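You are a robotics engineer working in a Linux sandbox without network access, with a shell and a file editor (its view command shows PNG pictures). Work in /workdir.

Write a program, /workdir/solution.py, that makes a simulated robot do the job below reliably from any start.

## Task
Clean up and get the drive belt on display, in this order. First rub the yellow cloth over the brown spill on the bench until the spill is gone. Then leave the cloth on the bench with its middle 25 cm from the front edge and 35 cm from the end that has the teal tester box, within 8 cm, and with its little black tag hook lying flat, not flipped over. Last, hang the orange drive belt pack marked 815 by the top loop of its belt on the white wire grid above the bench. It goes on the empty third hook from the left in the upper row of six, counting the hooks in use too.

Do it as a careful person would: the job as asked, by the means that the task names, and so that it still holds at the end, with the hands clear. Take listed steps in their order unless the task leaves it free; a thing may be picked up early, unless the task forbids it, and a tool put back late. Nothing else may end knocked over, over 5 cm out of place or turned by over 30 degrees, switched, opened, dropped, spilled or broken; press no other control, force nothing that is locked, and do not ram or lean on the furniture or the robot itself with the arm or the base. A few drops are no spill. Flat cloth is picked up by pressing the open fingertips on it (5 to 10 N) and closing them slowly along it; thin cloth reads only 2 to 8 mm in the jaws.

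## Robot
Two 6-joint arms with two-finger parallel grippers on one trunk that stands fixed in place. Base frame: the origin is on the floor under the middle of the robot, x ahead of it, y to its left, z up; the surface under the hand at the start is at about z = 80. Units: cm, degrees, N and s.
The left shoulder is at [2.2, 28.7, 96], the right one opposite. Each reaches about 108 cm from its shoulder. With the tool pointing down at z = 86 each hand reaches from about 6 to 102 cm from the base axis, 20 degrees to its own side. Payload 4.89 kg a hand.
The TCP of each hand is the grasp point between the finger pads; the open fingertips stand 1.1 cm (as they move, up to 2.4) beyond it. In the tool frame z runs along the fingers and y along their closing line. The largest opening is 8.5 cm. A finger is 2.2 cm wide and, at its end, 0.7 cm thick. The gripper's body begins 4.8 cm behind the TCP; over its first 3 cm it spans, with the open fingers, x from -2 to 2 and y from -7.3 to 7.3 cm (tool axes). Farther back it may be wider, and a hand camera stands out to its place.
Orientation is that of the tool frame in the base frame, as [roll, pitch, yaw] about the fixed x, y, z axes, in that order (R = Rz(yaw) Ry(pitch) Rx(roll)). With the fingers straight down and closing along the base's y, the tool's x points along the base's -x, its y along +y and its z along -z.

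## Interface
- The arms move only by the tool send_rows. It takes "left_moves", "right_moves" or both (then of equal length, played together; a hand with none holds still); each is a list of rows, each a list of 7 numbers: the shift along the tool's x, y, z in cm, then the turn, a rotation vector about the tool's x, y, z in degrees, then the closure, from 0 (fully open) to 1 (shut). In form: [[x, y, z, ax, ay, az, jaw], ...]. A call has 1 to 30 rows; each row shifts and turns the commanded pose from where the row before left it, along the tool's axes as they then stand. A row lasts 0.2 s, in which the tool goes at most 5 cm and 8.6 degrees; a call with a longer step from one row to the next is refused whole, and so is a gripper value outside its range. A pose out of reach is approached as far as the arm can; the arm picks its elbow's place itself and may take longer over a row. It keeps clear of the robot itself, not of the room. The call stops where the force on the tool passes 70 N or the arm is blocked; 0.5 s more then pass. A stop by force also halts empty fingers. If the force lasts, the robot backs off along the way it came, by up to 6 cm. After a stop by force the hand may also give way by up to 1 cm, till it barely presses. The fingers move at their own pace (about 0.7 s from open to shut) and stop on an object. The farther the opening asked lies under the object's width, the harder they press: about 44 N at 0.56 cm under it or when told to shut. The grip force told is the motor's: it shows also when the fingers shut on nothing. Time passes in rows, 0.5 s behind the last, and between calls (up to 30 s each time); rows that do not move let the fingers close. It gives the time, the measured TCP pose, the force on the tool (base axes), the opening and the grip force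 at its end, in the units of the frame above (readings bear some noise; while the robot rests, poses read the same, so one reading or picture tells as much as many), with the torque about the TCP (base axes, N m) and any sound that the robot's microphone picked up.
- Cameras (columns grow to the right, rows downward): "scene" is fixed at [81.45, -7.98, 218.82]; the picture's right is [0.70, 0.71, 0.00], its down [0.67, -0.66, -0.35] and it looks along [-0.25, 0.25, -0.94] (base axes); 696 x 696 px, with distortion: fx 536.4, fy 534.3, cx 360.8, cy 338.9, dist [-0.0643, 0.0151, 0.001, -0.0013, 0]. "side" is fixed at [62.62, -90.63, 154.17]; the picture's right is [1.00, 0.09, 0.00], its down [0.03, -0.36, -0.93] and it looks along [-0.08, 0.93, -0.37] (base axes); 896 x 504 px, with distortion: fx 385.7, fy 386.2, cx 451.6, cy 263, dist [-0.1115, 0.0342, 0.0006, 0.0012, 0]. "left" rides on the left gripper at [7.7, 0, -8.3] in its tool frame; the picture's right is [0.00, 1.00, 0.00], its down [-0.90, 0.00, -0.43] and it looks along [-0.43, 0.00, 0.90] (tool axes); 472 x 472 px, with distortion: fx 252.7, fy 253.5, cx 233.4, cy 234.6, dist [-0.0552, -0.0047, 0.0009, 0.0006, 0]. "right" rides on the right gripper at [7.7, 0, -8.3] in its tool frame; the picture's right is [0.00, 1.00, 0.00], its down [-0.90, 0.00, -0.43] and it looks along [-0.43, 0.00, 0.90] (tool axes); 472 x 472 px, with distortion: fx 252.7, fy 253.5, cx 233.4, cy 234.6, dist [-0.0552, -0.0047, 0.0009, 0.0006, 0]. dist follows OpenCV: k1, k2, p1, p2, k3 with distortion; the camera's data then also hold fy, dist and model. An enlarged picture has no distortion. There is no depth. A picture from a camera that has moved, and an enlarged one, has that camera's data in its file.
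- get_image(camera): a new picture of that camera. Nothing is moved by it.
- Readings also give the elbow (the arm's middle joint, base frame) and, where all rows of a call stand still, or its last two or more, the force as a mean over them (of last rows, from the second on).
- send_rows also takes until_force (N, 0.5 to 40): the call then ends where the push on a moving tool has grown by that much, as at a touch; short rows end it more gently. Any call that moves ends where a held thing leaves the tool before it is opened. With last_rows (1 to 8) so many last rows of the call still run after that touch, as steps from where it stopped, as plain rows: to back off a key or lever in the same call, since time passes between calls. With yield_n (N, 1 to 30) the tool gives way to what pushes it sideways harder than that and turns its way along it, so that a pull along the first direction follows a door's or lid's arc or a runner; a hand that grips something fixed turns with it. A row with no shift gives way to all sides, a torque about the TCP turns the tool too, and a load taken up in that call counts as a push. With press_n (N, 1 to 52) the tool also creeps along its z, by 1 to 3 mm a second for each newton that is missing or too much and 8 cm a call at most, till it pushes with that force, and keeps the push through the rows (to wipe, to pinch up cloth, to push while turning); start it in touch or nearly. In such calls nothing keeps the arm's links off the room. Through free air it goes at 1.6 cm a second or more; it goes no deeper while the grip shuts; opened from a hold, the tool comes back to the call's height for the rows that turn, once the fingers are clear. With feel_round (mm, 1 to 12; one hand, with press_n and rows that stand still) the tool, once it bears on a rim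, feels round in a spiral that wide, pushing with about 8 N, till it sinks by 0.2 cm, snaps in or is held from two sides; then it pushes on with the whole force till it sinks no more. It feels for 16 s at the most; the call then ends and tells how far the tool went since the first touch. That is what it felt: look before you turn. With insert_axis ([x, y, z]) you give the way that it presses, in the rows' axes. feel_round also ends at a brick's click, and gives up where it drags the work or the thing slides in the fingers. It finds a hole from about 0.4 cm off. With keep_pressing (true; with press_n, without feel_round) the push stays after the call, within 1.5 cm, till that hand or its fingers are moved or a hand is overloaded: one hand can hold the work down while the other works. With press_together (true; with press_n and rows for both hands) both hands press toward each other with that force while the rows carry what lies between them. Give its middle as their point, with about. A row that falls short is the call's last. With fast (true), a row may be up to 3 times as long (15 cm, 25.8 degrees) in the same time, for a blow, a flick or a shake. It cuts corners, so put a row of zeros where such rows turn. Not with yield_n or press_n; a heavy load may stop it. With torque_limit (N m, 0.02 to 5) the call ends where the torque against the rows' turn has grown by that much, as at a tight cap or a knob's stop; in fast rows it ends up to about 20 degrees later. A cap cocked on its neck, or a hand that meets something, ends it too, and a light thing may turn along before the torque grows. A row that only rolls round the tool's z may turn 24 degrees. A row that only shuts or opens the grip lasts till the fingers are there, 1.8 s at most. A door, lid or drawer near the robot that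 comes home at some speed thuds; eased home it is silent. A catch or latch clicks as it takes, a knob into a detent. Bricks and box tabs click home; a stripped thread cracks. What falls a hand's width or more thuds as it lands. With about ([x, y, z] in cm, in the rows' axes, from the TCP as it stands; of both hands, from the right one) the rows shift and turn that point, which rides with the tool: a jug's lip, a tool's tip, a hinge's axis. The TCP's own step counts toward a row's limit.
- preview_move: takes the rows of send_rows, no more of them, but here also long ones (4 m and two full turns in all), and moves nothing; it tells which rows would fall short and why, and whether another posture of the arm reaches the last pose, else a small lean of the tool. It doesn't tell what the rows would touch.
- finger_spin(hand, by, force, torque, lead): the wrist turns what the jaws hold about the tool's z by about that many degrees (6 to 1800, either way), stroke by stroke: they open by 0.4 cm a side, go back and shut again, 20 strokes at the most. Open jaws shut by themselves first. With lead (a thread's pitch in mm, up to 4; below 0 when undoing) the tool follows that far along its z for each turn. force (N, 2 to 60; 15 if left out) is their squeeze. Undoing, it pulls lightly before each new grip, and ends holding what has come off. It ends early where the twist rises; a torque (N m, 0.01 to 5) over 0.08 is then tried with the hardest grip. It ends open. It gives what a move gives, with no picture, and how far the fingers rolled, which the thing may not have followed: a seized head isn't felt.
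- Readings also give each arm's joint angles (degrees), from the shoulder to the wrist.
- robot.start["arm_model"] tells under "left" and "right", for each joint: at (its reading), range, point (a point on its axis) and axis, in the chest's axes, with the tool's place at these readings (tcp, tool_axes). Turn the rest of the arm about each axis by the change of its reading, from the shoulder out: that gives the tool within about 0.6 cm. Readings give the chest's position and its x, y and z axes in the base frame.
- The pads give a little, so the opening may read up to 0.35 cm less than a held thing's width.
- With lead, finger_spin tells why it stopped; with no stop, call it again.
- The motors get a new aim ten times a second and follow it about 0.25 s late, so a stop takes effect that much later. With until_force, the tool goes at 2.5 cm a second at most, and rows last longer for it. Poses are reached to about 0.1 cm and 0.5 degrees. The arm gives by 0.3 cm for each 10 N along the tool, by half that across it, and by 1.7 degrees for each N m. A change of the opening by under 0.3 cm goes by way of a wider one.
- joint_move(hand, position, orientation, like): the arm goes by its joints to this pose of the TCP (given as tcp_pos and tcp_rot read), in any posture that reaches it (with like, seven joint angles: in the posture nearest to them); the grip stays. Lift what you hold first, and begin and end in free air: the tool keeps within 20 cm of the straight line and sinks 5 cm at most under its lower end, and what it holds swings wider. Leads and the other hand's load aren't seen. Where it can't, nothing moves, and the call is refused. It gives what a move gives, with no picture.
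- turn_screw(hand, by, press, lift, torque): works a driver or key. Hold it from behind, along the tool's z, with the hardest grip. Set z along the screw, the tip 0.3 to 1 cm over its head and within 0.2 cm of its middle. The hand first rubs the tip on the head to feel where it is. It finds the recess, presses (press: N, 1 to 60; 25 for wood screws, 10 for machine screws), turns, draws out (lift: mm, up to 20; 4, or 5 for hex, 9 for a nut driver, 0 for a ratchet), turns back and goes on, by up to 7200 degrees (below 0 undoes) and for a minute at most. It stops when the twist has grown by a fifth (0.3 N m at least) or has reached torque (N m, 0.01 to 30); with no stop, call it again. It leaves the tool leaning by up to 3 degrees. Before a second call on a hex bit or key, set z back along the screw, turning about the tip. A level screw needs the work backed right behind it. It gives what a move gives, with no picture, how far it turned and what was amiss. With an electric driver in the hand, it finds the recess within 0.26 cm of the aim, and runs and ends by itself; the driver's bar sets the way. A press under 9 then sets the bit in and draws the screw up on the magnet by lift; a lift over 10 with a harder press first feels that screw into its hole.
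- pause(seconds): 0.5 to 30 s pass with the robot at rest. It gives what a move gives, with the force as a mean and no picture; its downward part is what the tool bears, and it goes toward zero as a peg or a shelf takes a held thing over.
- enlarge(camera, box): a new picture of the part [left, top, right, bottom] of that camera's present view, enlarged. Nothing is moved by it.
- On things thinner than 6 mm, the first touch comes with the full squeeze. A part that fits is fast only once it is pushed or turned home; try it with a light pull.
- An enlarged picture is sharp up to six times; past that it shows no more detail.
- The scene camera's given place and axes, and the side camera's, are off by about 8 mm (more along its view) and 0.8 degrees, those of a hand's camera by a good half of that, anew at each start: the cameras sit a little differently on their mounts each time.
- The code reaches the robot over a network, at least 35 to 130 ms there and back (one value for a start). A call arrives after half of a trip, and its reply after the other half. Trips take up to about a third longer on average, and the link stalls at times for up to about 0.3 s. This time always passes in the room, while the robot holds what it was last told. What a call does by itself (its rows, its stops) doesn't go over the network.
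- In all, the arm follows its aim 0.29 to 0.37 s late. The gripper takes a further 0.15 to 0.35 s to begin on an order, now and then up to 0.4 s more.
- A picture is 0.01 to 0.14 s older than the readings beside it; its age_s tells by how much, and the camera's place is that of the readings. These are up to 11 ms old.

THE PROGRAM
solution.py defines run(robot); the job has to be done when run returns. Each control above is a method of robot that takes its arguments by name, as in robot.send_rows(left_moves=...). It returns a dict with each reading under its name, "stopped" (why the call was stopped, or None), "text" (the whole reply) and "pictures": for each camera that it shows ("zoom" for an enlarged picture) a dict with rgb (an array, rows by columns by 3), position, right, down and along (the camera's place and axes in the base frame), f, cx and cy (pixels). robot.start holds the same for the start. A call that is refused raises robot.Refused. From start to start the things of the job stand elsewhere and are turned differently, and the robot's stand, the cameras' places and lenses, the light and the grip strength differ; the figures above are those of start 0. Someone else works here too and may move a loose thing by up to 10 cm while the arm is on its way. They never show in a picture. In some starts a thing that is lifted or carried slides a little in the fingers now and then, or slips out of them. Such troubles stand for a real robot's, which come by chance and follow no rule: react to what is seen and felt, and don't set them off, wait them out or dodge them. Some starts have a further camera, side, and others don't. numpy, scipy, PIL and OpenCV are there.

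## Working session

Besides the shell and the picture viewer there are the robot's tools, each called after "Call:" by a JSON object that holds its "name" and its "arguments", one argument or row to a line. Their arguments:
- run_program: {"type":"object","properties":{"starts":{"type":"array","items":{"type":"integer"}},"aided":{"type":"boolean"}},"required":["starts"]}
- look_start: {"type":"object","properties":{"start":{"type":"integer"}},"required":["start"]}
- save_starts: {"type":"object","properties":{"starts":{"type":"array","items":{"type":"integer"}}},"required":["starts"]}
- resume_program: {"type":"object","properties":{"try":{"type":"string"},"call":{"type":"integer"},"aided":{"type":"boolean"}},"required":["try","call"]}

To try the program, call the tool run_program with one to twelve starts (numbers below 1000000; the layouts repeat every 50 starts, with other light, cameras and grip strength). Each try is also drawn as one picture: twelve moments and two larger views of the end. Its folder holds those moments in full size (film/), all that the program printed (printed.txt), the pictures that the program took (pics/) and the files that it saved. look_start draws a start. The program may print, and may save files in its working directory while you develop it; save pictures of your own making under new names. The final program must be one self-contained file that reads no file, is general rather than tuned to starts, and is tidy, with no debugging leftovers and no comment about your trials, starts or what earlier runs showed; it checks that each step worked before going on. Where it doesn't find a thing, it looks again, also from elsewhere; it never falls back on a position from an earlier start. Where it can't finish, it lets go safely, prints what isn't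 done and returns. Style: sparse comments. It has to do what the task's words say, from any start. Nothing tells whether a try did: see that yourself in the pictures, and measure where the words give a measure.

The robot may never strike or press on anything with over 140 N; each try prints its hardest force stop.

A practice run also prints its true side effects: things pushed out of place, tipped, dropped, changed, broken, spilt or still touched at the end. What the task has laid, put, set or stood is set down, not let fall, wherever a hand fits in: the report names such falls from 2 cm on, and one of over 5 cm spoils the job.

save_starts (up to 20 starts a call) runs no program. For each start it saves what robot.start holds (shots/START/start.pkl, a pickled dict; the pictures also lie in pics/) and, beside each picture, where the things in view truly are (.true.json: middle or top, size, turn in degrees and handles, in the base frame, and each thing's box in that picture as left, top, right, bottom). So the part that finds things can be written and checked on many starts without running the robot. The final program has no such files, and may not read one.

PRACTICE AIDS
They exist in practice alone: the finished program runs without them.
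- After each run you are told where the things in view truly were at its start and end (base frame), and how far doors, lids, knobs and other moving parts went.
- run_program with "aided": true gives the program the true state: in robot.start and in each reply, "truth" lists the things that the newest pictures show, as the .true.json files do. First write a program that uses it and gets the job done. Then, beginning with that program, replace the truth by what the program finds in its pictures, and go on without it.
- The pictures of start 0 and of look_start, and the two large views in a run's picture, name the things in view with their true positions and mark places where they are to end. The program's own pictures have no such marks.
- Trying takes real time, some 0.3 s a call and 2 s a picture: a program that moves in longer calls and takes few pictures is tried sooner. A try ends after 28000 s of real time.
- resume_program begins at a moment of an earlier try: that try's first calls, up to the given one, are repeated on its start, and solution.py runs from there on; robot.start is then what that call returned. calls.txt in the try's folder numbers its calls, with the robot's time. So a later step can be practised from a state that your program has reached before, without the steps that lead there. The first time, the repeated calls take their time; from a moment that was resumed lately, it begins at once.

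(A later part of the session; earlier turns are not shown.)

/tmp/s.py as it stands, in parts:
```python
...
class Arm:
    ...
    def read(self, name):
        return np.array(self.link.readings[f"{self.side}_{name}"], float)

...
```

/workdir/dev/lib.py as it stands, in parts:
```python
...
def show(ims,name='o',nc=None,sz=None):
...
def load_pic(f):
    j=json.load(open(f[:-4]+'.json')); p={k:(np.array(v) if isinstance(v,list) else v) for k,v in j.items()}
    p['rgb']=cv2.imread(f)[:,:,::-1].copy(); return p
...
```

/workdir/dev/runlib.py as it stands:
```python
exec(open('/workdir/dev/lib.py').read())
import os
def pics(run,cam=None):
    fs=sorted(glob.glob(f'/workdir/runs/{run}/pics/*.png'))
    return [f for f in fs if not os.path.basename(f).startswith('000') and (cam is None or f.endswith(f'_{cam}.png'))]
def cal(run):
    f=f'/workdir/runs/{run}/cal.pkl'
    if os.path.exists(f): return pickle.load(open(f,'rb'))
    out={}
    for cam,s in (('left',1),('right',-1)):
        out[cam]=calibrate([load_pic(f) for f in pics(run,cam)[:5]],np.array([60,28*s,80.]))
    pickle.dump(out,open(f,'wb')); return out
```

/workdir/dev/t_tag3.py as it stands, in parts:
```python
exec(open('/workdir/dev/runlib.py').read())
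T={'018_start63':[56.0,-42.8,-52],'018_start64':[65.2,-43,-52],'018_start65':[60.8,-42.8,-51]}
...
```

Call:
{"name": "run_program", "arguments": {
  "starts": [90,91,92,93,94,95,96,97,98,99,100,101]
}}

```text
start 90: the program ran to its end; ended at 488 s after 255 calls; force stops 0; side effects: none; picture: runs/026_start90/film.png
truly, at the start (base frame, cm): microfibre cloth middle [64.0, -6.0, 80.5]; bench top top [60.0, 20.0, 80.0], turned -180.0 degrees; 815 drive belt pack middle [56.5, 31.7, 81.1], turned 152.0 degrees; third upper bench hook top [93.0, 27.5, 143.0], turned -90.0 degrees; indicator bulb middle [60.0, -42.6, 83.2], turned -180.0 degrees; indicator bulb middle [60.0, -46.1, 83.2], turned -180.0 degrees
truly, at the end (base frame, cm): microfibre cloth middle [45.8, -21.7, 80.5]; bench top top [60.0, 20.0, 80.0], turned -180.0 degrees; 815 drive belt pack middle [92.4, 27.5, 134.5], turned -90.0 degrees; third upper bench hook top [93.0, 27.5, 143.0], turned -90.0 degrees; indicator bulb middle [60.0, -42.6, 83.2], turned -180.0 degrees; indicator bulb middle [60.0, -46.1, 83.2], turned -180.0 degrees; blackened bulb middle [60.0, -49.6, 83.2], turned -180.0 degrees; cloth hook middle [56.0, -37.5, 80.2], turned -51.0 degrees; front brake pad pack middle [54.6, 50.7, 80.5], turned -87.0 degrees; bulb rack middle [60.0, -48.0, 81.2], turned 180.0 degrees
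truly, parts that move: plugs drawer slides from 0 (shut) to 330 (open) mm: 0 at the start, 0 to 0 on the way, 0 at the end; tester power switch turns from -12 (shut) to 12 (open) degrees: -12 at the start, -12 to -12 on the way, -12 at the end; test button slides from 0 (shut) to 4 (open) mm: -0 at the start, -0 to -0 on the way, -0 at the end; degreaser spray bottle trigger turns from 0 (shut) to 20 (open) degrees: -0 at the start, -0 to -0 on the way, -0 at the end
spill: 0.0 of 32 cm2 left, 0% hidden
tag: fits 0.91 face up, 0.71 flipped
cloth: 2.4 cm from its place
the pack slipped out of the fingers
the pack slipped out of the fingers
the pack slipped out of the fingers
the pack slipped out of the fingers
the pack slipped out of the fingers
pack: hangs on the hook, 4.4 cm behind its tip
finished

start 91: the program ran to its end; ended at 283 s after 138 calls; force stops 0; side effects: none; picture: runs/026_start91/film.png
truly, at the start (base frame, cm): microfibre cloth middle [64.0, -6.0, 80.5]; bench top top [60.0, 20.0, 80.0], turned -180.0 degrees; 815 drive belt pack middle [52.4, 29.0, 81.1], turned -54.0 degrees; third upper bench hook top [93.0, 27.5, 143.0], turned -90.0 degrees; indicator bulb middle [60.0, -42.6, 83.2], turned -180.0 degrees; indicator bulb middle [60.0, -46.1, 83.2], turned -180.0 degrees
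truly, at the end (base frame, cm): microfibre cloth middle [45.0, -21.8, 80.5]; bench top top [60.0, 20.0, 80.0], turned -180.0 degrees; 815 drive belt pack middle [92.4, 27.5, 134.5], turned -90.0 degrees; third upper bench hook top [93.0, 27.5, 143.0], turned -90.0 degrees; indicator bulb middle [60.0, -42.6, 83.2], turned -180.0 degrees; indicator bulb middle [60.0, -46.1, 83.2], turned -180.0 degrees; blackened bulb middle [60.0, -49.6, 83.2], turned -180.0 degrees; cloth hook middle [55.9, -37.4, 80.2], turned -54.0 degrees; front brake pad pack middle [53.2, 50.7, 80.5], turned -87.0 degrees; bulb rack middle [60.0, -48.0, 81.2], turned 180.0 degrees
truly, parts that move: plugs drawer slides from 0 (shut) to 330 (open) mm: 0 at the start, 0 to 0 on the way, 0 at the end; sundries drawer slides from 0 (shut) to 330 (open) mm: 0 at the start, 0 to 0 on the way, 0 at the end; tester power switch turns from -12 (shut) to 12 (open) degrees: -12 at the start, -12 to -12 on the way, -12 at the end; test button slides from 0 (shut) to 4 (open) mm: -0 at the start, -0 to -0 on the way, -0 at the end; degreaser spray bottle trigger turns from 0 (shut) to 20 (open) degrees: -0 at the start, -0 to -0 on the way, -0 at the end
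spill: 0.0 of 32 cm2 left, 0% hidden
tag: fits 0.94 face up, 0.70 flipped
cloth: 2.1 cm from its place
pack: hangs on the hook, 4.5 cm behind its tip
finished

start 92: the program ran to its end; ended at 286 s after 138 calls; force stops 0; side effects: none; picture: runs/026_start92/film.png
truly, at the start (base frame, cm): microfibre cloth middle [69.0, -11.0, 80.5]; bench top top [65.0, 15.0, 80.0], turned -180.0 degrees; 815 drive belt pack middle [56.0, 27.3, 81.1], turned -49.0 degrees; third upper bench hook top [98.0, 22.5, 143.0], turned -90.0 degrees
truly, at the end (base frame, cm): microfibre cloth middle [50.5, -27.0, 80.6]; bench top top [65.0, 15.0, 80.0], turned -180.0 degrees; 815 drive belt pack middle [97.5, 22.5, 134.5], turned -90.0 degrees; third upper bench hook top [98.0, 22.5, 143.0], turned -90.0 degrees; front brake pad pack middle [53.7, 45.7, 80.5], turned -87.0 degrees; indicator bulb middle [65.0, -47.6, 83.2], turned -180.0 degrees; indicator bulb middle [65.0, -51.1, 83.2], turned -180.0 degrees; cloth hook middle [60.8, -42.8, 80.2], turned -50.0 degrees; blackened bulb middle [65.0, -54.6, 83.2], turned -180.0 degrees; bearing pack middle [52.9, 60.9, 80.6], turned -93.0 degrees; bulb rack middle [65.0, -53.0, 81.2], turned 180.0 degrees
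truly, parts that move: plugs drawer slides from 0 (shut) to 330 (open) mm: 0 at the start, 0 to 0 on the way, 0 at the end; sundries drawer slides from 0 (shut) to 330 (open) mm: 0 at the start, 0 to 0 on the way, 0 at the end; tester power switch turns from -12 (shut) to 12 (open) degrees: -12 at the start, -12 to -12 on the way, -12 at the end; test button slides from 0 (shut) to 4 (open) mm: -0 at the start, -0 to -0 on the way, -0 at the end; degreaser spray bottle trigger turns from 0 (shut) to 20 (open) degrees: -0 at the start, -0 to -0 on the way, -0 at the end
spill: 0.0 of 33 cm2 left, 0% hidden
tag: fits 0.91 face up, 0.69 flipped
cloth: 2.3 cm from its place
pack: hangs on the hook, 4.4 cm behind its tip
finished

start 93: the program ran to its end; ended at 281 s after 141 calls; force stops 0; side effects: none; picture: runs/026_start93/film.png
truly, at the start (base frame, cm): microfibre cloth middle [69.0, -16.0, 80.5]; bench top top [65.0, 10.0, 80.0], turned -180.0 degrees; 815 drive belt pack middle [62.3, 18.1, 81.1], turned -109.0 degrees; third upper bench hook top [98.0, 17.5, 143.0], turned -90.0 degrees
truly, at the end (base frame, cm): microfibre cloth middle [50.7, -31.6, 80.6]; bench top top [65.0, 10.0, 80.0], turned -180.0 degrees; 815 drive belt pack middle [97.5, 17.5, 134.5], turned -90.0 degrees; third upper bench hook top [98.0, 17.5, 143.0], turned -90.0 degrees; front brake pad pack middle [59.9, 40.7, 80.5], turned -87.0 degrees; indicator bulb middle [65.0, -52.6, 83.2], turned -180.0 degrees; cloth hook middle [60.7, -47.3, 80.2], turned -50.0 degrees; indicator bulb middle [65.0, -56.1, 83.2], turned -180.0 degrees; bearing pack middle [59.1, 55.9, 80.6], turned -93.0 degrees; blackened bulb middle [65.0, -59.6, 83.2],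 turned -180.0 degrees
truly, parts that move: parts scale tare button slides from 0 (shut) to 2 (open) mm: -0 at the start, -0 to -0 on the way, -0 at the end; tester power switch turns from -12 (shut) to 12 (open) degrees: -12 at the start, -12 to -12 on the way, -12 at the end; plugs drawer slides from 0 (shut) to 330 (open) mm: 0 at the start, 0 to 0 on the way, 0 at the end; sundries drawer slides from 0 (shut) to 330 (open) mm: 0 at the start, 0 to 0 on the way, 0 at the end; test button slides from 0 (shut) to 4 (open) mm: -0 at the start, -0 to -0 on the way, -0 at the end
spill: 0.0 of 32 cm2 left, 0% hidden
tag: fits 0.90 face up, 0.70 flipped
cloth: 2.6 cm from its place
pack: hangs on the hook, 4.5 cm behind its tip
finished

start 94: the program ran to its end; ended at 368 s after 182 calls; force stops 0; side effects: none; picture: runs/026_start94/film.png
truly, at the start (base frame, cm): microfibre cloth middle [69.0, -16.0, 80.5]; bench top top [65.0, 10.0, 80.0], turned -180.0 degrees; 815 drive belt pack middle [60.7, 22.1, 81.1], turned -6.0 degrees; third upper bench hook top [98.0, 17.5, 143.0], turned -90.0 degrees; front brake pad pack middle [51.5, 40.7, 80.5], turned -87.0 degrees
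truly, at the end (base frame, cm): microfibre cloth middle [50.7, -31.8, 80.5]; bench top top [65.0, 10.0, 80.0], turned -180.0 degrees; 815 drive belt pack middle [97.4, 17.5, 134.5], turned -90.0 degrees; third upper bench hook top [98.0, 17.5, 143.0], turned -90.0 degrees; front brake pad pack middle [51.5, 40.7, 80.5], turned -87.0 degrees; bearing pack middle [50.7, 55.9, 80.6], turned -93.0 degrees; indicator bulb middle [65.0, -52.6, 83.2], turned -180.0 degrees; cloth hook middle [60.9, -47.5, 80.2], turned -50.0 degrees; indicator bulb middle [65.0, -56.1, 83.2], turned -180.0 degrees; blackened bulb middle [65.0, -59.6, 83.2], turned -180.0 degrees
truly, parts that move: plugs drawer slides from 0 (shut) to 330 (open) mm: 0 at the start, 0 to 0 on the way, 0 at the end; parts scale tare button slides from 0 (shut) to 2 (open) mm: -0 at the start, -0 to -0 on the way, -0 at the end; sundries drawer slides from 0 (shut) to 330 (open) mm: 0 at the start, 0 to 0 on the way, 0 at the end; tester power switch turns from -12 (shut) to 12 (open) degrees: -12 at the start, -12 to -12 on the way, -12 at the end; test button slides from 0 (shut) to 4 (open) mm: -0 at the start, -0 to -0 on the way, -0 at the end; degreaser spray bottle trigger turns from 0 (shut) to 20 (open) degrees: -0 at the start, -0 to -0 on the way, -0 at the end; brakes drawer slides from 0 (shut) to 330 (open) mm: 0 at the start, 0 to 0 on the way, 0 at the end
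spill: 0.0 of 33 cm2 left, 0% hidden
tag: fits 0.92 face up, 0.69 flipped
cloth: 2.2 cm from its place
the pack slipped out of the fingers
the pack slipped out of the fingers
pack: hangs on the hook, 4.4 cm behind its tip
finished

start 95: the program ran to its end; ended at 294 s after 138 calls; force stops 0; side effects: none; picture: runs/026_start95/film.png
truly, at the start (base frame, cm): microfibre cloth middle [64.0, -6.0, 80.5]; bench top top [60.0, 20.0, 80.0], turned -180.0 degrees; 815 drive belt pack middle [56.2, 28.9, 81.1], turned 66.0 degrees; third upper bench hook top [93.0, 27.5, 143.0], turned -90.0 degrees; indicator bulb middle [60.0, -42.6, 83.2], turned -180.0 degrees; indicator bulb middle [60.0, -46.1, 83.2], turned -180.0 degrees
truly, at the end (base frame, cm): microfibre cloth middle [45.5, -22.1, 80.5]; bench top top [60.0, 20.0, 80.0], turned -180.0 degrees; 815 drive belt pack middle [92.4, 27.5, 134.5], turned -90.0 degrees; third upper bench hook top [93.0, 27.5, 143.0], turned -90.0 degrees; indicator bulb middle [60.0, -42.6, 83.2], turned -180.0 degrees; indicator bulb middle [60.0, -46.1, 83.2], turned -180.0 degrees; blackened bulb middle [60.0, -49.6, 83.2], turned -180.0 degrees; cloth hook middle [55.9, -37.7, 80.2], turned -51.0 degrees; front brake pad pack middle [53.3, 50.7, 80.5], turned -87.0 degrees; bulb rack middle [60.0, -48.0, 81.2], turned 180.0 degrees
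truly, parts that move: plugs drawer slides from 0 (shut) to 330 (open) mm: 0 at the start, 0 to 0 on the way, 0 at the end; sundries drawer slides from 0 (shut) to 330 (open) mm: 0 at the start, 0 to 0 on the way, 0 at the end; tester power switch turns from -12 (shut) to 12 (open) degrees: -12 at the start, -12 to -12 on the way, -12 at the end; test button slides from 0 (shut) to 4 (open) mm: -0 at the start, -0 to -0 on the way, -0 at the end; degreaser spray bottle trigger turns from 0 (shut) to 20 (open) degrees: -0 at the start, -0 to -0 on the way, -0 at the end
spill: 0.0 of 31 cm2 left, 0% hidden
tag: fits 0.92 face up, 0.68 flipped
cloth: 2.2 cm from its place
pack: hangs on the hook, 4.4 cm behind its tip
finished

start 96: the program ran to its end; ended at 312 s after 158 calls; force stops 0; side effects: none; picture: runs/026_start96/film.png
truly, at the start (base frame, cm): microfibre cloth middle [64.0, -11.0, 80.5]; bench top top [60.0, 15.0, 80.0], turned -180.0 degrees; 815 drive belt pack middle [52.8, 21.0, 81.1], turned -73.0 degrees; third upper bench hook top [93.0, 22.5, 143.0], turned -90.0 degrees; front brake pad pack middle [91.9, 37.7, 136.3], turned -88.0 degrees; hand grip pack middle [94.0, -22.5, 133.7], turned -90.0 degrees; indicator bulb middle [60.0, -47.6, 83.2], turned -180.0 degrees; rear brake pad pack middle [91.9, 37.7, 106.3], turned -87.0 degrees
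truly, at the end (base frame, cm): microfibre cloth middle [45.5, -26.5, 80.6]; bench top top [60.0, 15.0, 80.0], turned -180.0 degrees; 815 drive belt pack middle [92.5, 22.5, 134.5], turned -90.0 degrees; third upper bench hook top [93.0, 22.5, 143.0], turned -90.0 degrees; indicator bulb middle [60.0, -47.6, 83.2], turned -180.0 degrees; indicator bulb middle [60.0, -51.1, 83.2], turned -180.0 degrees; front brake pad pack middle [52.4, 45.7, 80.5], turned -87.0 degrees; cloth hook middle [55.7, -42.3, 80.2], turned -52.0 degrees; blackened bulb middle [60.0, -54.6, 83.2], turned -180.0 degrees; bulb rack middle [60.0, -53.0, 81.2], turned 180.0 degrees; bearing pack middle [51.6, 60.9, 80.6], turned -93.0 degrees
truly, parts that move: plugs drawer slides from 0 (shut) to 330 (open) mm: 0 at the start, 0 to 0 on the way, 0 at the end; brakes drawer slides from 0 (shut) to 330 (open) mm: 0 at the start, 0 to 0 on the way, 0 at the end; sundries drawer slides from 0 (shut) to 330 (open) mm: 0 at the start, 0 to 0 on the way, 0 at the end; tester power switch turns from -12 (shut) to 12 (open) degrees: -12 at the start, -12 to -12 on the way, -12 at the end; test button slides from 0 (shut) to 4 (open) mm: -0 at the start, -0 to -0 on the way, -0 at the end; degreaser spray bottle trigger turns from 0 (shut) to 20 (open) degrees: -0 at the start, -0 to -0 on the way, -0 at the end
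spill: 0.0 of 31 cm2 left, 0% hidden
tag: fits 0.93 face up, 0.68 flipped
cloth: 2.5 cm from its place
the pack slipped out of the fingers
pack: hangs on the hook, 4.5 cm behind its tip
finished

start 97: the program ran to its end; ended at 309 s after 151 calls; force stops 0; side effects: none; picture: runs/026_start97/film.png
truly, at the start (base frame, cm): microfibre cloth middle [69.0, -6.0, 80.5]; bench top top [65.0, 20.0, 80.0], turned -180.0 degrees; 815 drive belt pack middle [58.3, 29.3, 81.1], turned -8.0 degrees; third upper bench hook top [98.0, 27.5, 143.0], turned -90.0 degrees; indicator bulb middle [65.0, -42.6, 83.2], turned -180.0 degrees
truly, at the end (base frame, cm): microfibre cloth middle [50.7, -22.1, 80.5]; bench top top [65.0, 20.0, 80.0], turned -180.0 degrees; 815 drive belt pack middle [97.6, 27.5, 134.5], turned -90.0 degrees; third upper bench hook top [98.0, 27.5, 143.0], turned -90.0 degrees; indicator bulb middle [65.0, -42.6, 83.2], turned -180.0 degrees; indicator bulb middle [65.0, -46.1, 83.2], turned -180.0 degrees; blackened bulb middle [65.0, -49.6, 83.2], turned -180.0 degrees; front brake pad pack middle [58.0, 50.7, 80.5], turned -87.0 degrees; cloth hook middle [61.1, -37.9, 80.2], turned -53.0 degrees; bulb rack middle [65.0, -48.0, 81.2], turned 180.0 degrees
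truly, parts that move: plugs drawer slides from 0 (shut) to 330 (open) mm: 0 at the start, 0 to 0 on the way, 0 at the end; sundries drawer slides from 0 (shut) to 330 (open) mm: 0 at the start, 0 to 0 on the way, 0 at the end; tester power switch turns from -12 (shut) to 12 (open) degrees: -12 at the start, -12 to -12 on the way, -12 at the end; test button slides from 0 (shut) to 4 (open) mm: -0 at the start, -0 to -0 on the way, -0 at the end; degreaser spray bottle trigger turns from 0 (shut) to 20 (open) degrees: -0 at the start, -0 to -0 on the way, -0 at the end
spill: 0.0 of 31 cm2 left, 0% hidden
tag: fits 0.92 face up, 0.68 flipped
cloth: 2.1 cm from its place
pack: hangs on the hook, 4.4 cm behind its tip
finished

start 98: the program ran to its end; ended at 284 s after 140 calls; force stops 0; side effects: none; picture: runs/026_start98/film.png
truly, at the start (base frame, cm): microfibre cloth middle [64.0, -11.0, 80.5]; bench top top [60.0, 15.0, 80.0], turned -180.0 degrees; 815 drive belt pack middle [54.1, 20.8, 81.1], turned -133.0 degrees; third upper bench hook top [93.0, 22.5, 143.0], turned -90.0 degrees; front brake pad pack middle [91.9, 37.7, 136.3], turned -88.0 degrees; hand grip pack middle [94.0, -22.5, 133.7], turned -90.0 degrees; indicator bulb middle [60.0, -47.6, 83.2], turned -180.0 degrees; rear brake pad pack middle [91.9, 37.7, 106.3], turned -87.0 degrees
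truly, at the end (base frame, cm): microfibre cloth middle [45.6, -27.0, 80.5]; bench top top [60.0, 15.0, 80.0], turned -180.0 degrees; 815 drive belt pack middle [92.5, 22.5, 134.5], turned -90.0 degrees; third upper bench hook top [93.0, 22.5, 143.0], turned -90.0 degrees; indicator bulb middle [60.0, -47.6, 83.2], turned -180.0 degrees; indicator bulb middle [60.0, -51.1, 83.2], turned -180.0 degrees; front brake pad pack middle [53.8, 45.7, 80.5], turned -87.0 degrees; cloth hook middle [56.0, -42.4, 80.2], turned -46.0 degrees; blackened bulb middle [60.0, -54.6, 83.2], turned -180.0 degrees; bulb rack middle [60.0, -53.0, 81.2], turned 180.0 degrees; bearing pack middle [53.0, 60.9, 80.6], turned -93.0 degrees
truly, parts that move: tester power switch turns from -12 (shut) to 12 (open) degrees: -12 at the start, -12 to -12 on the way, -12 at the end; test button slides from 0 (shut) to 4 (open) mm: -0 at the start, -0 to -0 on the way, -0 at the end; degreaser spray bottle trigger turns from 0 (shut) to 20 (open) degrees: -0 at the start, -0 to -0 on the way, -0 at the end
spill: 0.0 of 32 cm2 left, 0% hidden
tag: fits 0.91 face up, 0.73 flipped
cloth: 2.3 cm from its place
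pack: hangs on the hook, 4.4 cm behind its tip
finished

start 99: the program ran to its end; ended at 278 s after 140 calls; force stops 0; side effects: none; picture: runs/026_start99/film.png
truly, at the start (base frame, cm): microfibre cloth middle [69.0, -11.0, 80.5]; bench top top [65.0, 15.0, 80.0], turned -180.0 degrees; 815 drive belt pack middle [57.5, 22.8, 81.1], turned -134.0 degrees; third upper bench hook top [98.0, 22.5, 143.0], turned -90.0 degrees
truly, at the end (base frame, cm): microfibre cloth middle [50.8, -26.9, 80.5]; bench top top [65.0, 15.0, 80.0], turned -180.0 degrees; 815 drive belt pack middle [97.4, 22.5, 134.5], turned -89.0 degrees; third upper bench hook top [98.0, 22.5, 143.0], turned -90.0 degrees; front brake pad pack middle [53.4, 45.7, 80.5], turned -87.0 degrees; indicator bulb middle [65.0, -47.6, 83.2], turned -180.0 degrees; indicator bulb middle [65.0, -51.1, 83.2], turned -180.0 degrees; cloth hook middle [61.3, -42.5, 80.2], turned -51.0 degrees; blackened bulb middle [65.0, -54.6, 83.2], turned -180.0 degrees; bearing pack middle [52.6, 60.9, 80.6], turned -93.0 degrees; bulb rack middle [65.0, -53.0, 81.2], turned 180.0 degrees
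truly, parts that move: plugs drawer slides from 0 (shut) to 330 (open) mm: 0 at the start, 0 to 0 on the way, 0 at the end; tester power switch turns from -12 (shut) to 12 (open) degrees: -12 at the start, -12 to -12 on the way, -12 at the end; test button slides from 0 (shut) to 4 (open) mm: -0 at the start, -0 to -0 on the way, -0 at the end; degreaser spray bottle trigger turns from 0 (shut) to 20 (open) degrees: -0 at the start, -0 to -0 on the way, -0 at the end
spill: 0.0 of 33 cm2 left, 0% hidden
tag: fits 0.91 face up, 0.68 flipped
cloth: 2.5 cm from its place
pack: hangs on the hook, 4.4 cm behind its tip
finished

start 100: the program ran to its end; ended at 286 s after 140 calls; force stops 0; side effects: none; picture: runs/026_start100/film.png
truly, at the start (base frame, cm): microfibre cloth middle [69.0, -11.0, 80.5]; bench top top [65.0, 15.0, 80.0], turned -180.0 degrees; 815 drive belt pack middle [63.9, 28.1, 81.1], turned -136.0 degrees; third upper bench hook top [98.0, 22.5, 143.0], turned -90.0 degrees
truly, at the end (base frame, cm): microfibre cloth middle [50.4, -27.0, 80.5]; bench top top [65.0, 15.0, 80.0], turned -180.0 degrees; 815 drive belt pack middle [97.5, 22.5, 134.5], turned -90.0 degrees; third upper bench hook top [98.0, 22.5, 143.0], turned -90.0 degrees; indicator bulb middle [65.0, -47.6, 83.2], turned -180.0 degrees; front brake pad pack middle [59.2, 45.7, 80.5], turned -87.0 degrees; indicator bulb middle [65.0, -51.1, 83.2], turned -180.0 degrees; cloth hook middle [61.1, -42.3, 80.2], turned -47.0 degrees; blackened bulb middle [65.0, -54.6, 83.2], turned -180.0 degrees; bulb rack middle [65.0, -53.0, 81.2], turned 180.0 degrees; bearing pack middle [58.4, 60.9, 80.6], turned -93.0 degrees
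truly, parts that move: plugs drawer slides from 0 (shut) to 330 (open) mm: 0 at the start, 0 to 0 on the way, 0 at the end; brakes drawer slides from 0 (shut) to 330 (open) mm: 0 at the start, 0 to 0 on the way, 0 at the end; sundries drawer slides from 0 (shut) to 330 (open) mm: 0 at the start, 0 to 0 on the way, 0 at the end; tester power switch turns from -12 (shut) to 12 (open) degrees: -12 at the start, -12 to -12 on the way, -12 at the end; test button slides from 0 (shut) to 4 (open) mm: -0 at the start, -0 to -0 on the way, -0 at the end; degreaser spray bottle trigger turns from 0 (shut) to 20 (open) degrees: -0 at the start, -0 to -0 on the way, -0 at the end
spill: 0.0 of 32 cm2 left, 0% hidden
tag: fits 0.91 face up, 0.71 flipped
cloth: 2.1 cm from its place
pack: hangs on the hook, 4.5 cm behind its tip
finished

start 101: the program ran to its end; ended at 296 s after 141 calls; force stops 0; side effects: none; picture: runs/026_start101/film.png
truly, at the start (base frame, cm): microfibre cloth middle [74.0, -11.0, 80.5]; bench top top [70.0, 15.0, 80.0], turned -180.0 degrees; 815 drive belt pack middle [63.7, 24.3, 81.1], turned 62.0 degrees; third upper bench hook top [103.0, 22.5, 143.0], turned -90.0 degrees
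truly, at the end (base frame, cm): microfibre cloth middle [55.1, -27.0, 80.5]; bench top top [70.0, 15.0, 80.0], turned -180.0 degrees; 815 drive belt pack middle [102.5, 22.5, 134.5], turned -90.0 degrees; third upper bench hook top [103.0, 22.5, 143.0], turned -90.0 degrees; indicator bulb middle [70.0, -47.6, 83.2], turned -180.0 degrees; front brake pad pack middle [64.2, 45.7, 80.5], turned -87.0 degrees; cloth hook middle [65.6, -42.6, 80.2], turned -50.0 degrees; indicator bulb middle [70.0, -51.1, 83.2], turned -180.0 degrees; blackened bulb middle [70.0, -54.6, 83.2], turned -180.0 degrees
truly, parts that move: plugs drawer slides from 0 (shut) to 330 (open) mm: 0 at the start, 0 to 0 on the way, 0 at the end; sundries drawer slides from 0 (shut) to 330 (open) mm: 0 at the start, 0 to 0 on the way, 0 at the end; tester power switch turns from -12 (shut) to 12 (open) degrees: -12 at the start, -12 to -12 on the way, -12 at the end; test button slides from 0 (shut) to 4 (open) mm: -0 at the start, -0 to -0 on the way, -0 at the end; degreaser spray bottle trigger turns from 0 (shut) to 20 (open) degrees: -0 at the start, -0 to -0 on the way, -0 at the end
spill: 0.0 of 32 cm2 left, 0% hidden
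tag: fits 0.92 face up, 0.67 flipped
cloth: 2.1 cm from its place
pack: hangs on the hook, 4.3 cm behind its tip
finished
```

```bash
cd /workdir && python - <<'EOF'
import re,glob
for run in ['026_start90','026_start94','026_start96','024_start87','024_start89','024_start88','024_start83','023_start71','023_start76','023_start73']:
    L=[l.split() for l in open(f'runs/{run}/calls.txt')]
    t=[float(l[1]) for l in L]; k=[l[3] for l in L]
    idx=[i for i in range(1,len(L)-1) if k[i]=='get_image' and k[i-2]=='enlarge' and i>95]
    print(run)
    for i in idx:
        out=[]
        j=i+1
        while j<len(L) and k[j]=='send_rows' and j<i+12:
            out.append('%.1f'%(t[j]-t[j-1])); j+=1
        print('  ',t[i],' '.join(out),k[j] if j<len(L) else '')
EOF
```

```text
026_start90
   240.9 2.6 1.3 2.2 1.3 1.9 1.6 2.0 2.1 3.8 0.9 0.9 send_rows
   277.2 2.6 1.3 2.1 1.2 2.1 1.6 1.9 3.9 0.8 0.9 3.7 send_rows
   312.6 3.0 1.2 2.3 1.3 1.8 1.7 1.0 2.1 4.0 0.9 0.9 send_rows
   350.6 3.0 1.3 2.3 1.2 2.3 1.6 2.1 3.9 0.8 0.9 3.7 send_rows
   387.5 2.2 1.3 2.2 1.1 1.6 1.7 1.1 2.1 3.9 0.9 0.8 send_rows
   423.9 2.6 1.3 2.0 1.3 1.9 1.6 3.7 4.9 4.7 enlarge
026_start94
   223.4 3.4 1.4 2.3 1.2 1.7 1.8 3.4 4.3 2.6 2.2 4.1 send_rows
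   273.2 3.0 1.3 2.2 1.1 1.8 1.7 2.0 4.1 1.1 0.9 1.6 send_rows
   308.4 3.1 1.4 2.3 1.2 1.7 1.8 0.9 4.2 4.7 enlarge
026_start96
   218.6 2.8 1.3 2.1 1.2 1.9 1.7 2.1 4.0 0.9 0.8 1.5 send_rows
   253.5 2.5 1.3 2.0 1.1 1.7 1.7 1.2 4.2 4.8 enlarge
024_start87
   233.1 2.7 1.3 2.0 1.0 1.8 1.7 4.6 1.8 4.1 0.8 0.9 send_rows
   269.8 2.7 1.2 2.0 1.3 1.8 2.1 2.0 3.9 0.8 0.8 1.5 send_rows
   303.0 2.9 1.2 2.0 1.0 1.7 1.6 1.0 4.2 4.6 enlarge
024_start89
   214.2 2.9 1.2 2.1 1.3 2.0 1.6 3.7 4.1 3.0 2.1 4.2 send_rows
   263.6 3.1 1.3 2.3 1.1 1.7 1.7 2.1 3.9 0.9 0.9 1.5 send_rows
   297.8 2.7 1.3 2.3 1.3 1.7 1.7 1.1 4.1 4.7 enlarge
024_start88
   211.6 2.7 1.3 2.3 1.1 2.1 1.7 1.1 4.1 3.1 2.1 4.1 send_rows
   257.0 3.1 1.3 2.0 1.4 1.7 1.7 0.9 4.2 4.7 enlarge
024_start83
   216.0 2.9 1.4 2.2 1.1 1.8 1.8 1.3 4.1 2.4 2.1 4.1 send_rows
   260.8 2.7 1.3 2.3 1.3 1.7 1.9 0.9 4.3 4.7 enlarge
023_start71
   215.6 2.8 1.3 2.2 1.1 1.8 1.7 2.1 3.8 0.9 0.8 2.3 send_rows
   250.5 2.7 1.2 2.1 1.2 1.7 1.6 2.4 2.0 3.9 0.8 0.9 send_rows
   286.1 2.9 1.2 2.3 1.1 1.6 1.7 1.4 4.2 4.7 enlarge
023_start76
   214.8 2.7 1.2 2.3 1.1 1.6 1.7 1.0 4.1 2.6 2.1 4.1 send_rows
   259.0 2.8 1.3 2.0 1.1 1.8 1.7 1.2 2.0 3.9 0.8 0.9 send_rows
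   293.5 2.7 1.3 2.1 1.2 2.3 1.6 1.1 4.2 4.7 enlarge
023_start73
   219.4 2.7 1.3 2.1 1.3 2.3 1.7 2.1 3.9 0.9 0.9 1.6 send_rows
   255.1 2.7 1.3 2.3 1.1 1.7 1.7 1.8 4.1 4.7 enlarge
```

View /workdir/runs/026_start90/film.png

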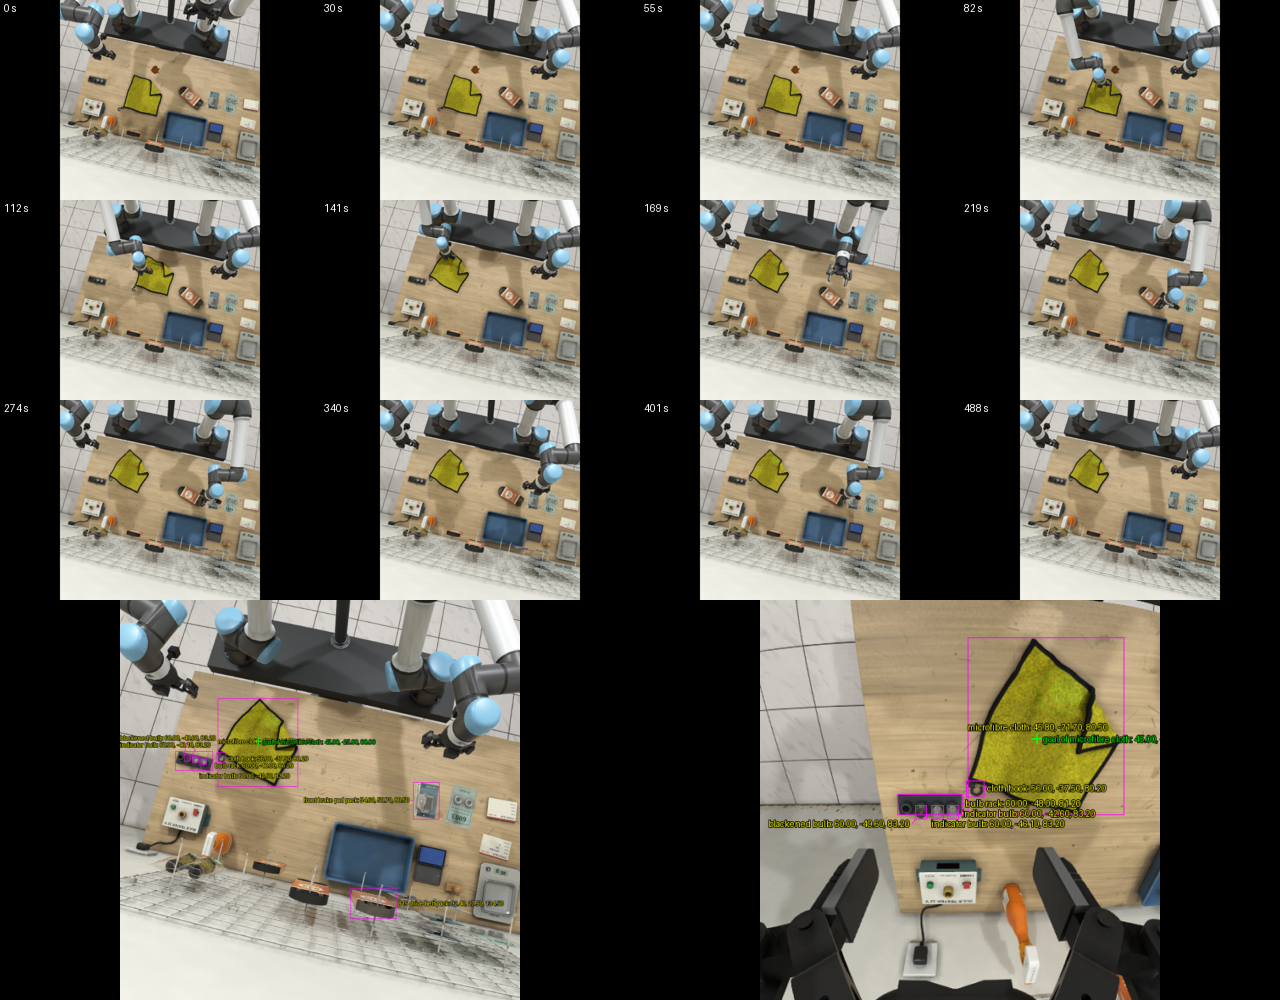

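```bash
cd /workdir && cat > /tmp/d.py <<'EOF'
exec(open('/workdir/dev/runlib.py').read())
ims=[]
for run in ['026_start94','024_start89','024_start88','024_start83','023_start76','023_start71']:
    fs=pics(run); s=''.join(f.split('_')[-1][0] for f in fs)
    k=s.index('zzzzzl')+6
    ims.append(load_pic(fs[k])['rgb'])
show(ims,'o',3)
EOF
python /tmp/d.py
```

```text
(no output)
```

View /workdir/out/o.png

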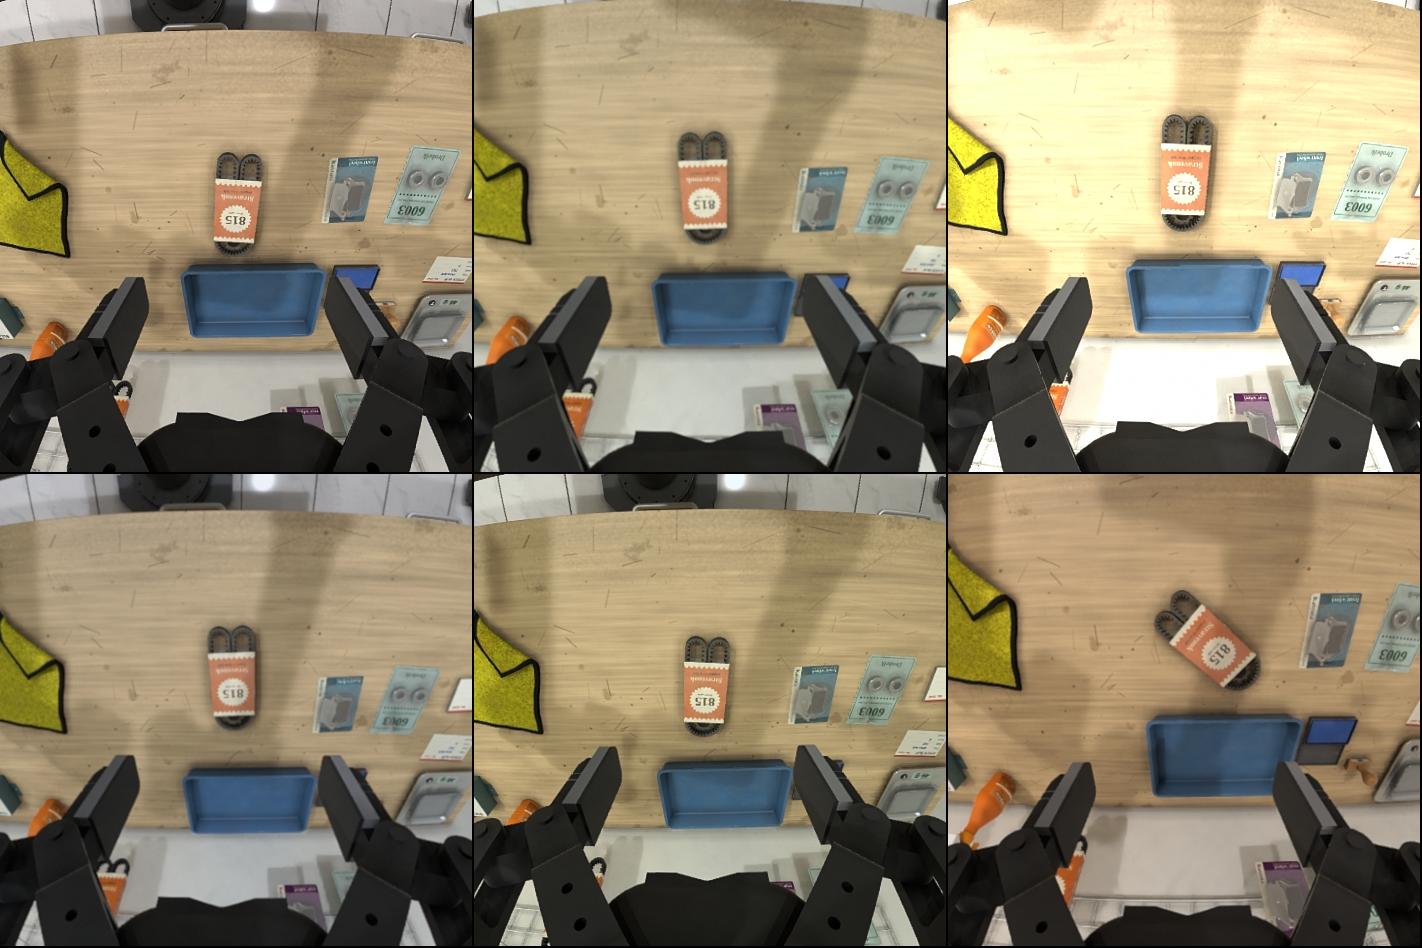

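Call:
{"name": "save_starts", "arguments": {
  "starts": [200,201,202,203,204,205,206,207,208,209,210,211,212,213,214,215,216,217,218,219]
}}

```text
shots/200: start.pkl, pics/000_scene.true.json, pics/000_right.true.json, pics/000_left.true.json, pics/000_side.true.json
shots/201: start.pkl, pics/000_scene.true.json, pics/000_right.true.json, pics/000_left.true.json, pics/000_side.true.json
shots/202: start.pkl, pics/000_scene.true.json, pics/000_right.true.json, pics/000_left.true.json, pics/000_side.true.json
shots/203: start.pkl, pics/000_scene.true.json, pics/000_right.true.json, pics/000_left.true.json, pics/000_side.true.json
shots/204: start.pkl, pics/000_scene.true.json, pics/000_right.true.json, pics/000_left.true.json, pics/000_side.true.json
shots/205: start.pkl, pics/000_scene.true.json, pics/000_right.true.json, pics/000_left.true.json, pics/000_side.true.json
shots/206: start.pkl, pics/000_scene.true.json, pics/000_right.true.json, pics/000_left.true.json, pics/000_side.true.json
shots/207: start.pkl, pics/000_scene.true.json, pics/000_right.true.json, pics/000_left.true.json, pics/000_side.true.json
shots/208: start.pkl, pics/000_scene.true.json, pics/000_right.true.json, pics/000_left.true.json, pics/000_side.true.json
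shots/209: start.pkl, pics/000_scene.true.json, pics/000_right.true.json, pics/000_left.true.json, pics/000_side.true.json
shots/210: start.pkl, pics/000_scene.true.json, pics/000_right.true.json, pics/000_left.true.json, pics/000_side.true.json
shots/211: start.pkl, pics/000_scene.true.json, pics/000_right.true.json, pics/000_left.true.json, pics/000_side.true.json
shots/212: start.pkl, pics/000_scene.true.json, pics/000_right.true.json, pics/000_left.true.json, pics/000_side.true.json
shots/213: start.pkl, pics/000_scene.true.json, pics/000_right.true.json, pics/000_left.true.json, pics/000_side.true.json
shots/214: start.pkl, pics/000_scene.true.json, pics/000_right.true.json, pics/000_left.true.json, pics/000_side.true.json
shots/215: start.pkl, pics/000_scene.true.json, pics/000_right.true.json, pics/000_left.true.json, pics/000_side.true.json
shots/216: start.pkl, pics/000_scene.true.json, pics/000_right.true.json, pics/000_left.true.json, pics/000_side.true.json
shots/217: start.pkl, pics/000_scene.true.json, pics/000_right.true.json, pics/000_left.true.json, pics/000_side.true.json
shots/218: start.pkl, pics/000_scene.true.json, pics/000_right.true.json, pics/000_left.true.json, pics/000_side.true.json
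shots/219: start.pkl, pics/000_scene.true.json, pics/000_right.true.json, pics/000_left.true.json, pics/000_side.true.json
```

Call:
{"name": "save_starts", "arguments": {
  "starts": [220,221,222,223,224,225,226,227,228,229,230,231,232,233,234,235,236,237,238,239]
}}

```text
shots/220: start.pkl, pics/000_scene.true.json, pics/000_right.true.json, pics/000_left.true.json, pics/000_side.true.json
shots/221: start.pkl, pics/000_scene.true.json, pics/000_right.true.json, pics/000_left.true.json, pics/000_side.true.json
shots/222: start.pkl, pics/000_scene.true.json, pics/000_right.true.json, pics/000_left.true.json, pics/000_side.true.json
shots/223: start.pkl, pics/000_scene.true.json, pics/000_right.true.json, pics/000_left.true.json, pics/000_side.true.json
shots/224: start.pkl, pics/000_scene.true.json, pics/000_right.true.json, pics/000_left.true.json, pics/000_side.true.json
shots/225: start.pkl, pics/000_scene.true.json, pics/000_right.true.json, pics/000_left.true.json, pics/000_side.true.json
shots/226: start.pkl, pics/000_scene.true.json, pics/000_right.true.json, pics/000_left.true.json, pics/000_side.true.json
shots/227: start.pkl, pics/000_scene.true.json, pics/000_right.true.json, pics/000_left.true.json, pics/000_side.true.json
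shots/228: start.pkl, pics/000_scene.true.json, pics/000_right.true.json, pics/000_left.true.json, pics/000_side.true.json
shots/229: start.pkl, pics/000_scene.true.json, pics/000_right.true.json, pics/000_left.true.json, pics/000_side.true.json
shots/230: start.pkl, pics/000_scene.true.json, pics/000_right.true.json, pics/000_left.true.json, pics/000_side.true.json
shots/231: start.pkl, pics/000_scene.true.json, pics/000_right.true.json, pics/000_left.true.json, pics/000_side.true.json
shots/232: start.pkl, pics/000_scene.true.json, pics/000_right.true.json, pics/000_left.true.json, pics/000_side.true.json
shots/233: start.pkl, pics/000_scene.true.json, pics/000_right.true.json, pics/000_left.true.json, pics/000_side.true.json
shots/234: start.pkl, pics/000_scene.true.json, pics/000_right.true.json, pics/000_left.true.json, pics/000_side.true.json
shots/235: start.pkl, pics/000_scene.true.json, pics/000_right.true.json, pics/000_left.true.json, pics/000_side.true.json
shots/236: start.pkl, pics/000_scene.true.json, pics/000_right.true.json, pics/000_left.true.json, pics/000_side.true.json
shots/237: start.pkl, pics/000_scene.true.json, pics/000_right.true.json, pics/000_left.true.json, pics/000_side.true.json
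shots/238: start.pkl, pics/000_scene.true.json, pics/000_right.true.json, pics/000_left.true.json, pics/000_side.true.json
shots/239: start.pkl, pics/000_scene.true.json, pics/000_right.true.json, pics/000_left.true.json, pics/000_side.true.json
```

Call:
{"name": "save_starts", "arguments": {
  "starts": [240,241,242,243,244,245,246,247,248,249,250,251,252,253,254,255,256,257,258,259]
}}

```text
shots/240: start.pkl, pics/000_scene.true.json, pics/000_right.true.json, pics/000_left.true.json, pics/000_side.true.json
shots/241: start.pkl, pics/000_scene.true.json, pics/000_right.true.json, pics/000_left.true.json, pics/000_side.true.json
shots/242: start.pkl, pics/000_scene.true.json, pics/000_right.true.json, pics/000_left.true.json, pics/000_side.true.json
shots/243: start.pkl, pics/000_scene.true.json, pics/000_right.true.json, pics/000_left.true.json, pics/000_side.true.json
shots/244: start.pkl, pics/000_scene.true.json, pics/000_right.true.json, pics/000_left.true.json, pics/000_side.true.json
shots/245: start.pkl, pics/000_scene.true.json, pics/000_right.true.json, pics/000_left.true.json, pics/000_side.true.json
shots/246: start.pkl, pics/000_scene.true.json, pics/000_right.true.json, pics/000_left.true.json, pics/000_side.true.json
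shots/247: start.pkl, pics/000_scene.true.json, pics/000_right.true.json, pics/000_left.true.json, pics/000_side.true.json
shots/248: start.pkl, pics/000_scene.true.json, pics/000_right.true.json, pics/000_left.true.json, pics/000_side.true.json
shots/249: start.pkl, pics/000_scene.true.json, pics/000_right.true.json, pics/000_left.true.json, pics/000_side.true.json
shots/250: start.pkl, pics/000_scene.true.json, pics/000_right.true.json, pics/000_left.true.json, pics/000_side.true.json
shots/251: start.pkl, pics/000_scene.true.json, pics/000_right.true.json, pics/000_left.true.json, pics/000_side.true.json
shots/252: start.pkl, pics/000_scene.true.json, pics/000_right.true.json, pics/000_left.true.json, pics/000_side.true.json
shots/253: start.pkl, pics/000_scene.true.json, pics/000_right.true.json, pics/000_left.true.json, pics/000_side.true.json
shots/254: start.pkl, pics/000_scene.true.json, pics/000_right.true.json, pics/000_left.true.json, pics/000_side.true.json
shots/255: start.pkl, pics/000_scene.true.json, pics/000_right.true.json, pics/000_left.true.json, pics/000_side.true.json
shots/256: start.pkl, pics/000_scene.true.json, pics/000_right.true.json, pics/000_left.true.json, pics/000_side.true.json
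shots/257: start.pkl, pics/000_scene.true.json, pics/000_right.true.json, pics/000_left.true.json, pics/000_side.true.json
shots/258: start.pkl, pics/000_scene.true.json, pics/000_right.true.json, pics/000_left.true.json, pics/000_side.true.json
shots/259: start.pkl, pics/000_scene.true.json, pics/000_right.true.json, pics/000_left.true.json, pics/000_side.true.json
```

Call:
{"name": "save_starts", "arguments": {
  "starts": [260,261,262,263,264,265,266,267,268,269,270,271,272,273,274,275,276,277,278,279]
}}

```text
shots/260: start.pkl, pics/000_scene.true.json, pics/000_right.true.json, pics/000_left.true.json, pics/000_side.true.json
shots/261: start.pkl, pics/000_scene.true.json, pics/000_right.true.json, pics/000_left.true.json, pics/000_side.true.json
shots/262: start.pkl, pics/000_scene.true.json, pics/000_right.true.json, pics/000_left.true.json, pics/000_side.true.json
shots/263: start.pkl, pics/000_scene.true.json, pics/000_right.true.json, pics/000_left.true.json, pics/000_side.true.json
shots/264: start.pkl, pics/000_scene.true.json, pics/000_right.true.json, pics/000_left.true.json, pics/000_side.true.json
shots/265: start.pkl, pics/000_scene.true.json, pics/000_right.true.json, pics/000_left.true.json, pics/000_side.true.json
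shots/266: start.pkl, pics/000_scene.true.json, pics/000_right.true.json, pics/000_left.true.json, pics/000_side.true.json
shots/267: start.pkl, pics/000_scene.true.json, pics/000_right.true.json, pics/000_left.true.json, pics/000_side.true.json
shots/268: start.pkl, pics/000_scene.true.json, pics/000_right.true.json, pics/000_left.true.json, pics/000_side.true.json
shots/269: start.pkl, pics/000_scene.true.json, pics/000_right.true.json, pics/000_left.true.json, pics/000_side.true.json
shots/270: start.pkl, pics/000_scene.true.json, pics/000_right.true.json, pics/000_left.true.json, pics/000_side.true.json
shots/271: start.pkl, pics/000_scene.true.json, pics/000_right.true.json, pics/000_left.true.json, pics/000_side.true.json
shots/272: start.pkl, pics/000_scene.true.json, pics/000_right.true.json, pics/000_left.true.json, pics/000_side.true.json
shots/273: start.pkl, pics/000_scene.true.json, pics/000_right.true.json, pics/000_left.true.json, pics/000_side.true.json
shots/274: start.pkl, pics/000_scene.true.json, pics/000_right.true.json, pics/000_left.true.json, pics/000_side.true.json
shots/275: start.pkl, pics/000_scene.true.json, pics/000_right.true.json, pics/000_left.true.json, pics/000_side.true.json
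shots/276: start.pkl, pics/000_scene.true.json, pics/000_right.true.json, pics/000_left.true.json, pics/000_side.true.json
shots/277: start.pkl, pics/000_scene.true.json, pics/000_right.true.json, pics/000_left.true.json, pics/000_side.true.json
shots/278: start.pkl, pics/000_scene.true.json, pics/000_right.true.json, pics/000_left.true.json, pics/000_side.true.json
shots/279: start.pkl, pics/000_scene.true.json, pics/000_right.true.json, pics/000_left.true.json, pics/000_side.true.json
```

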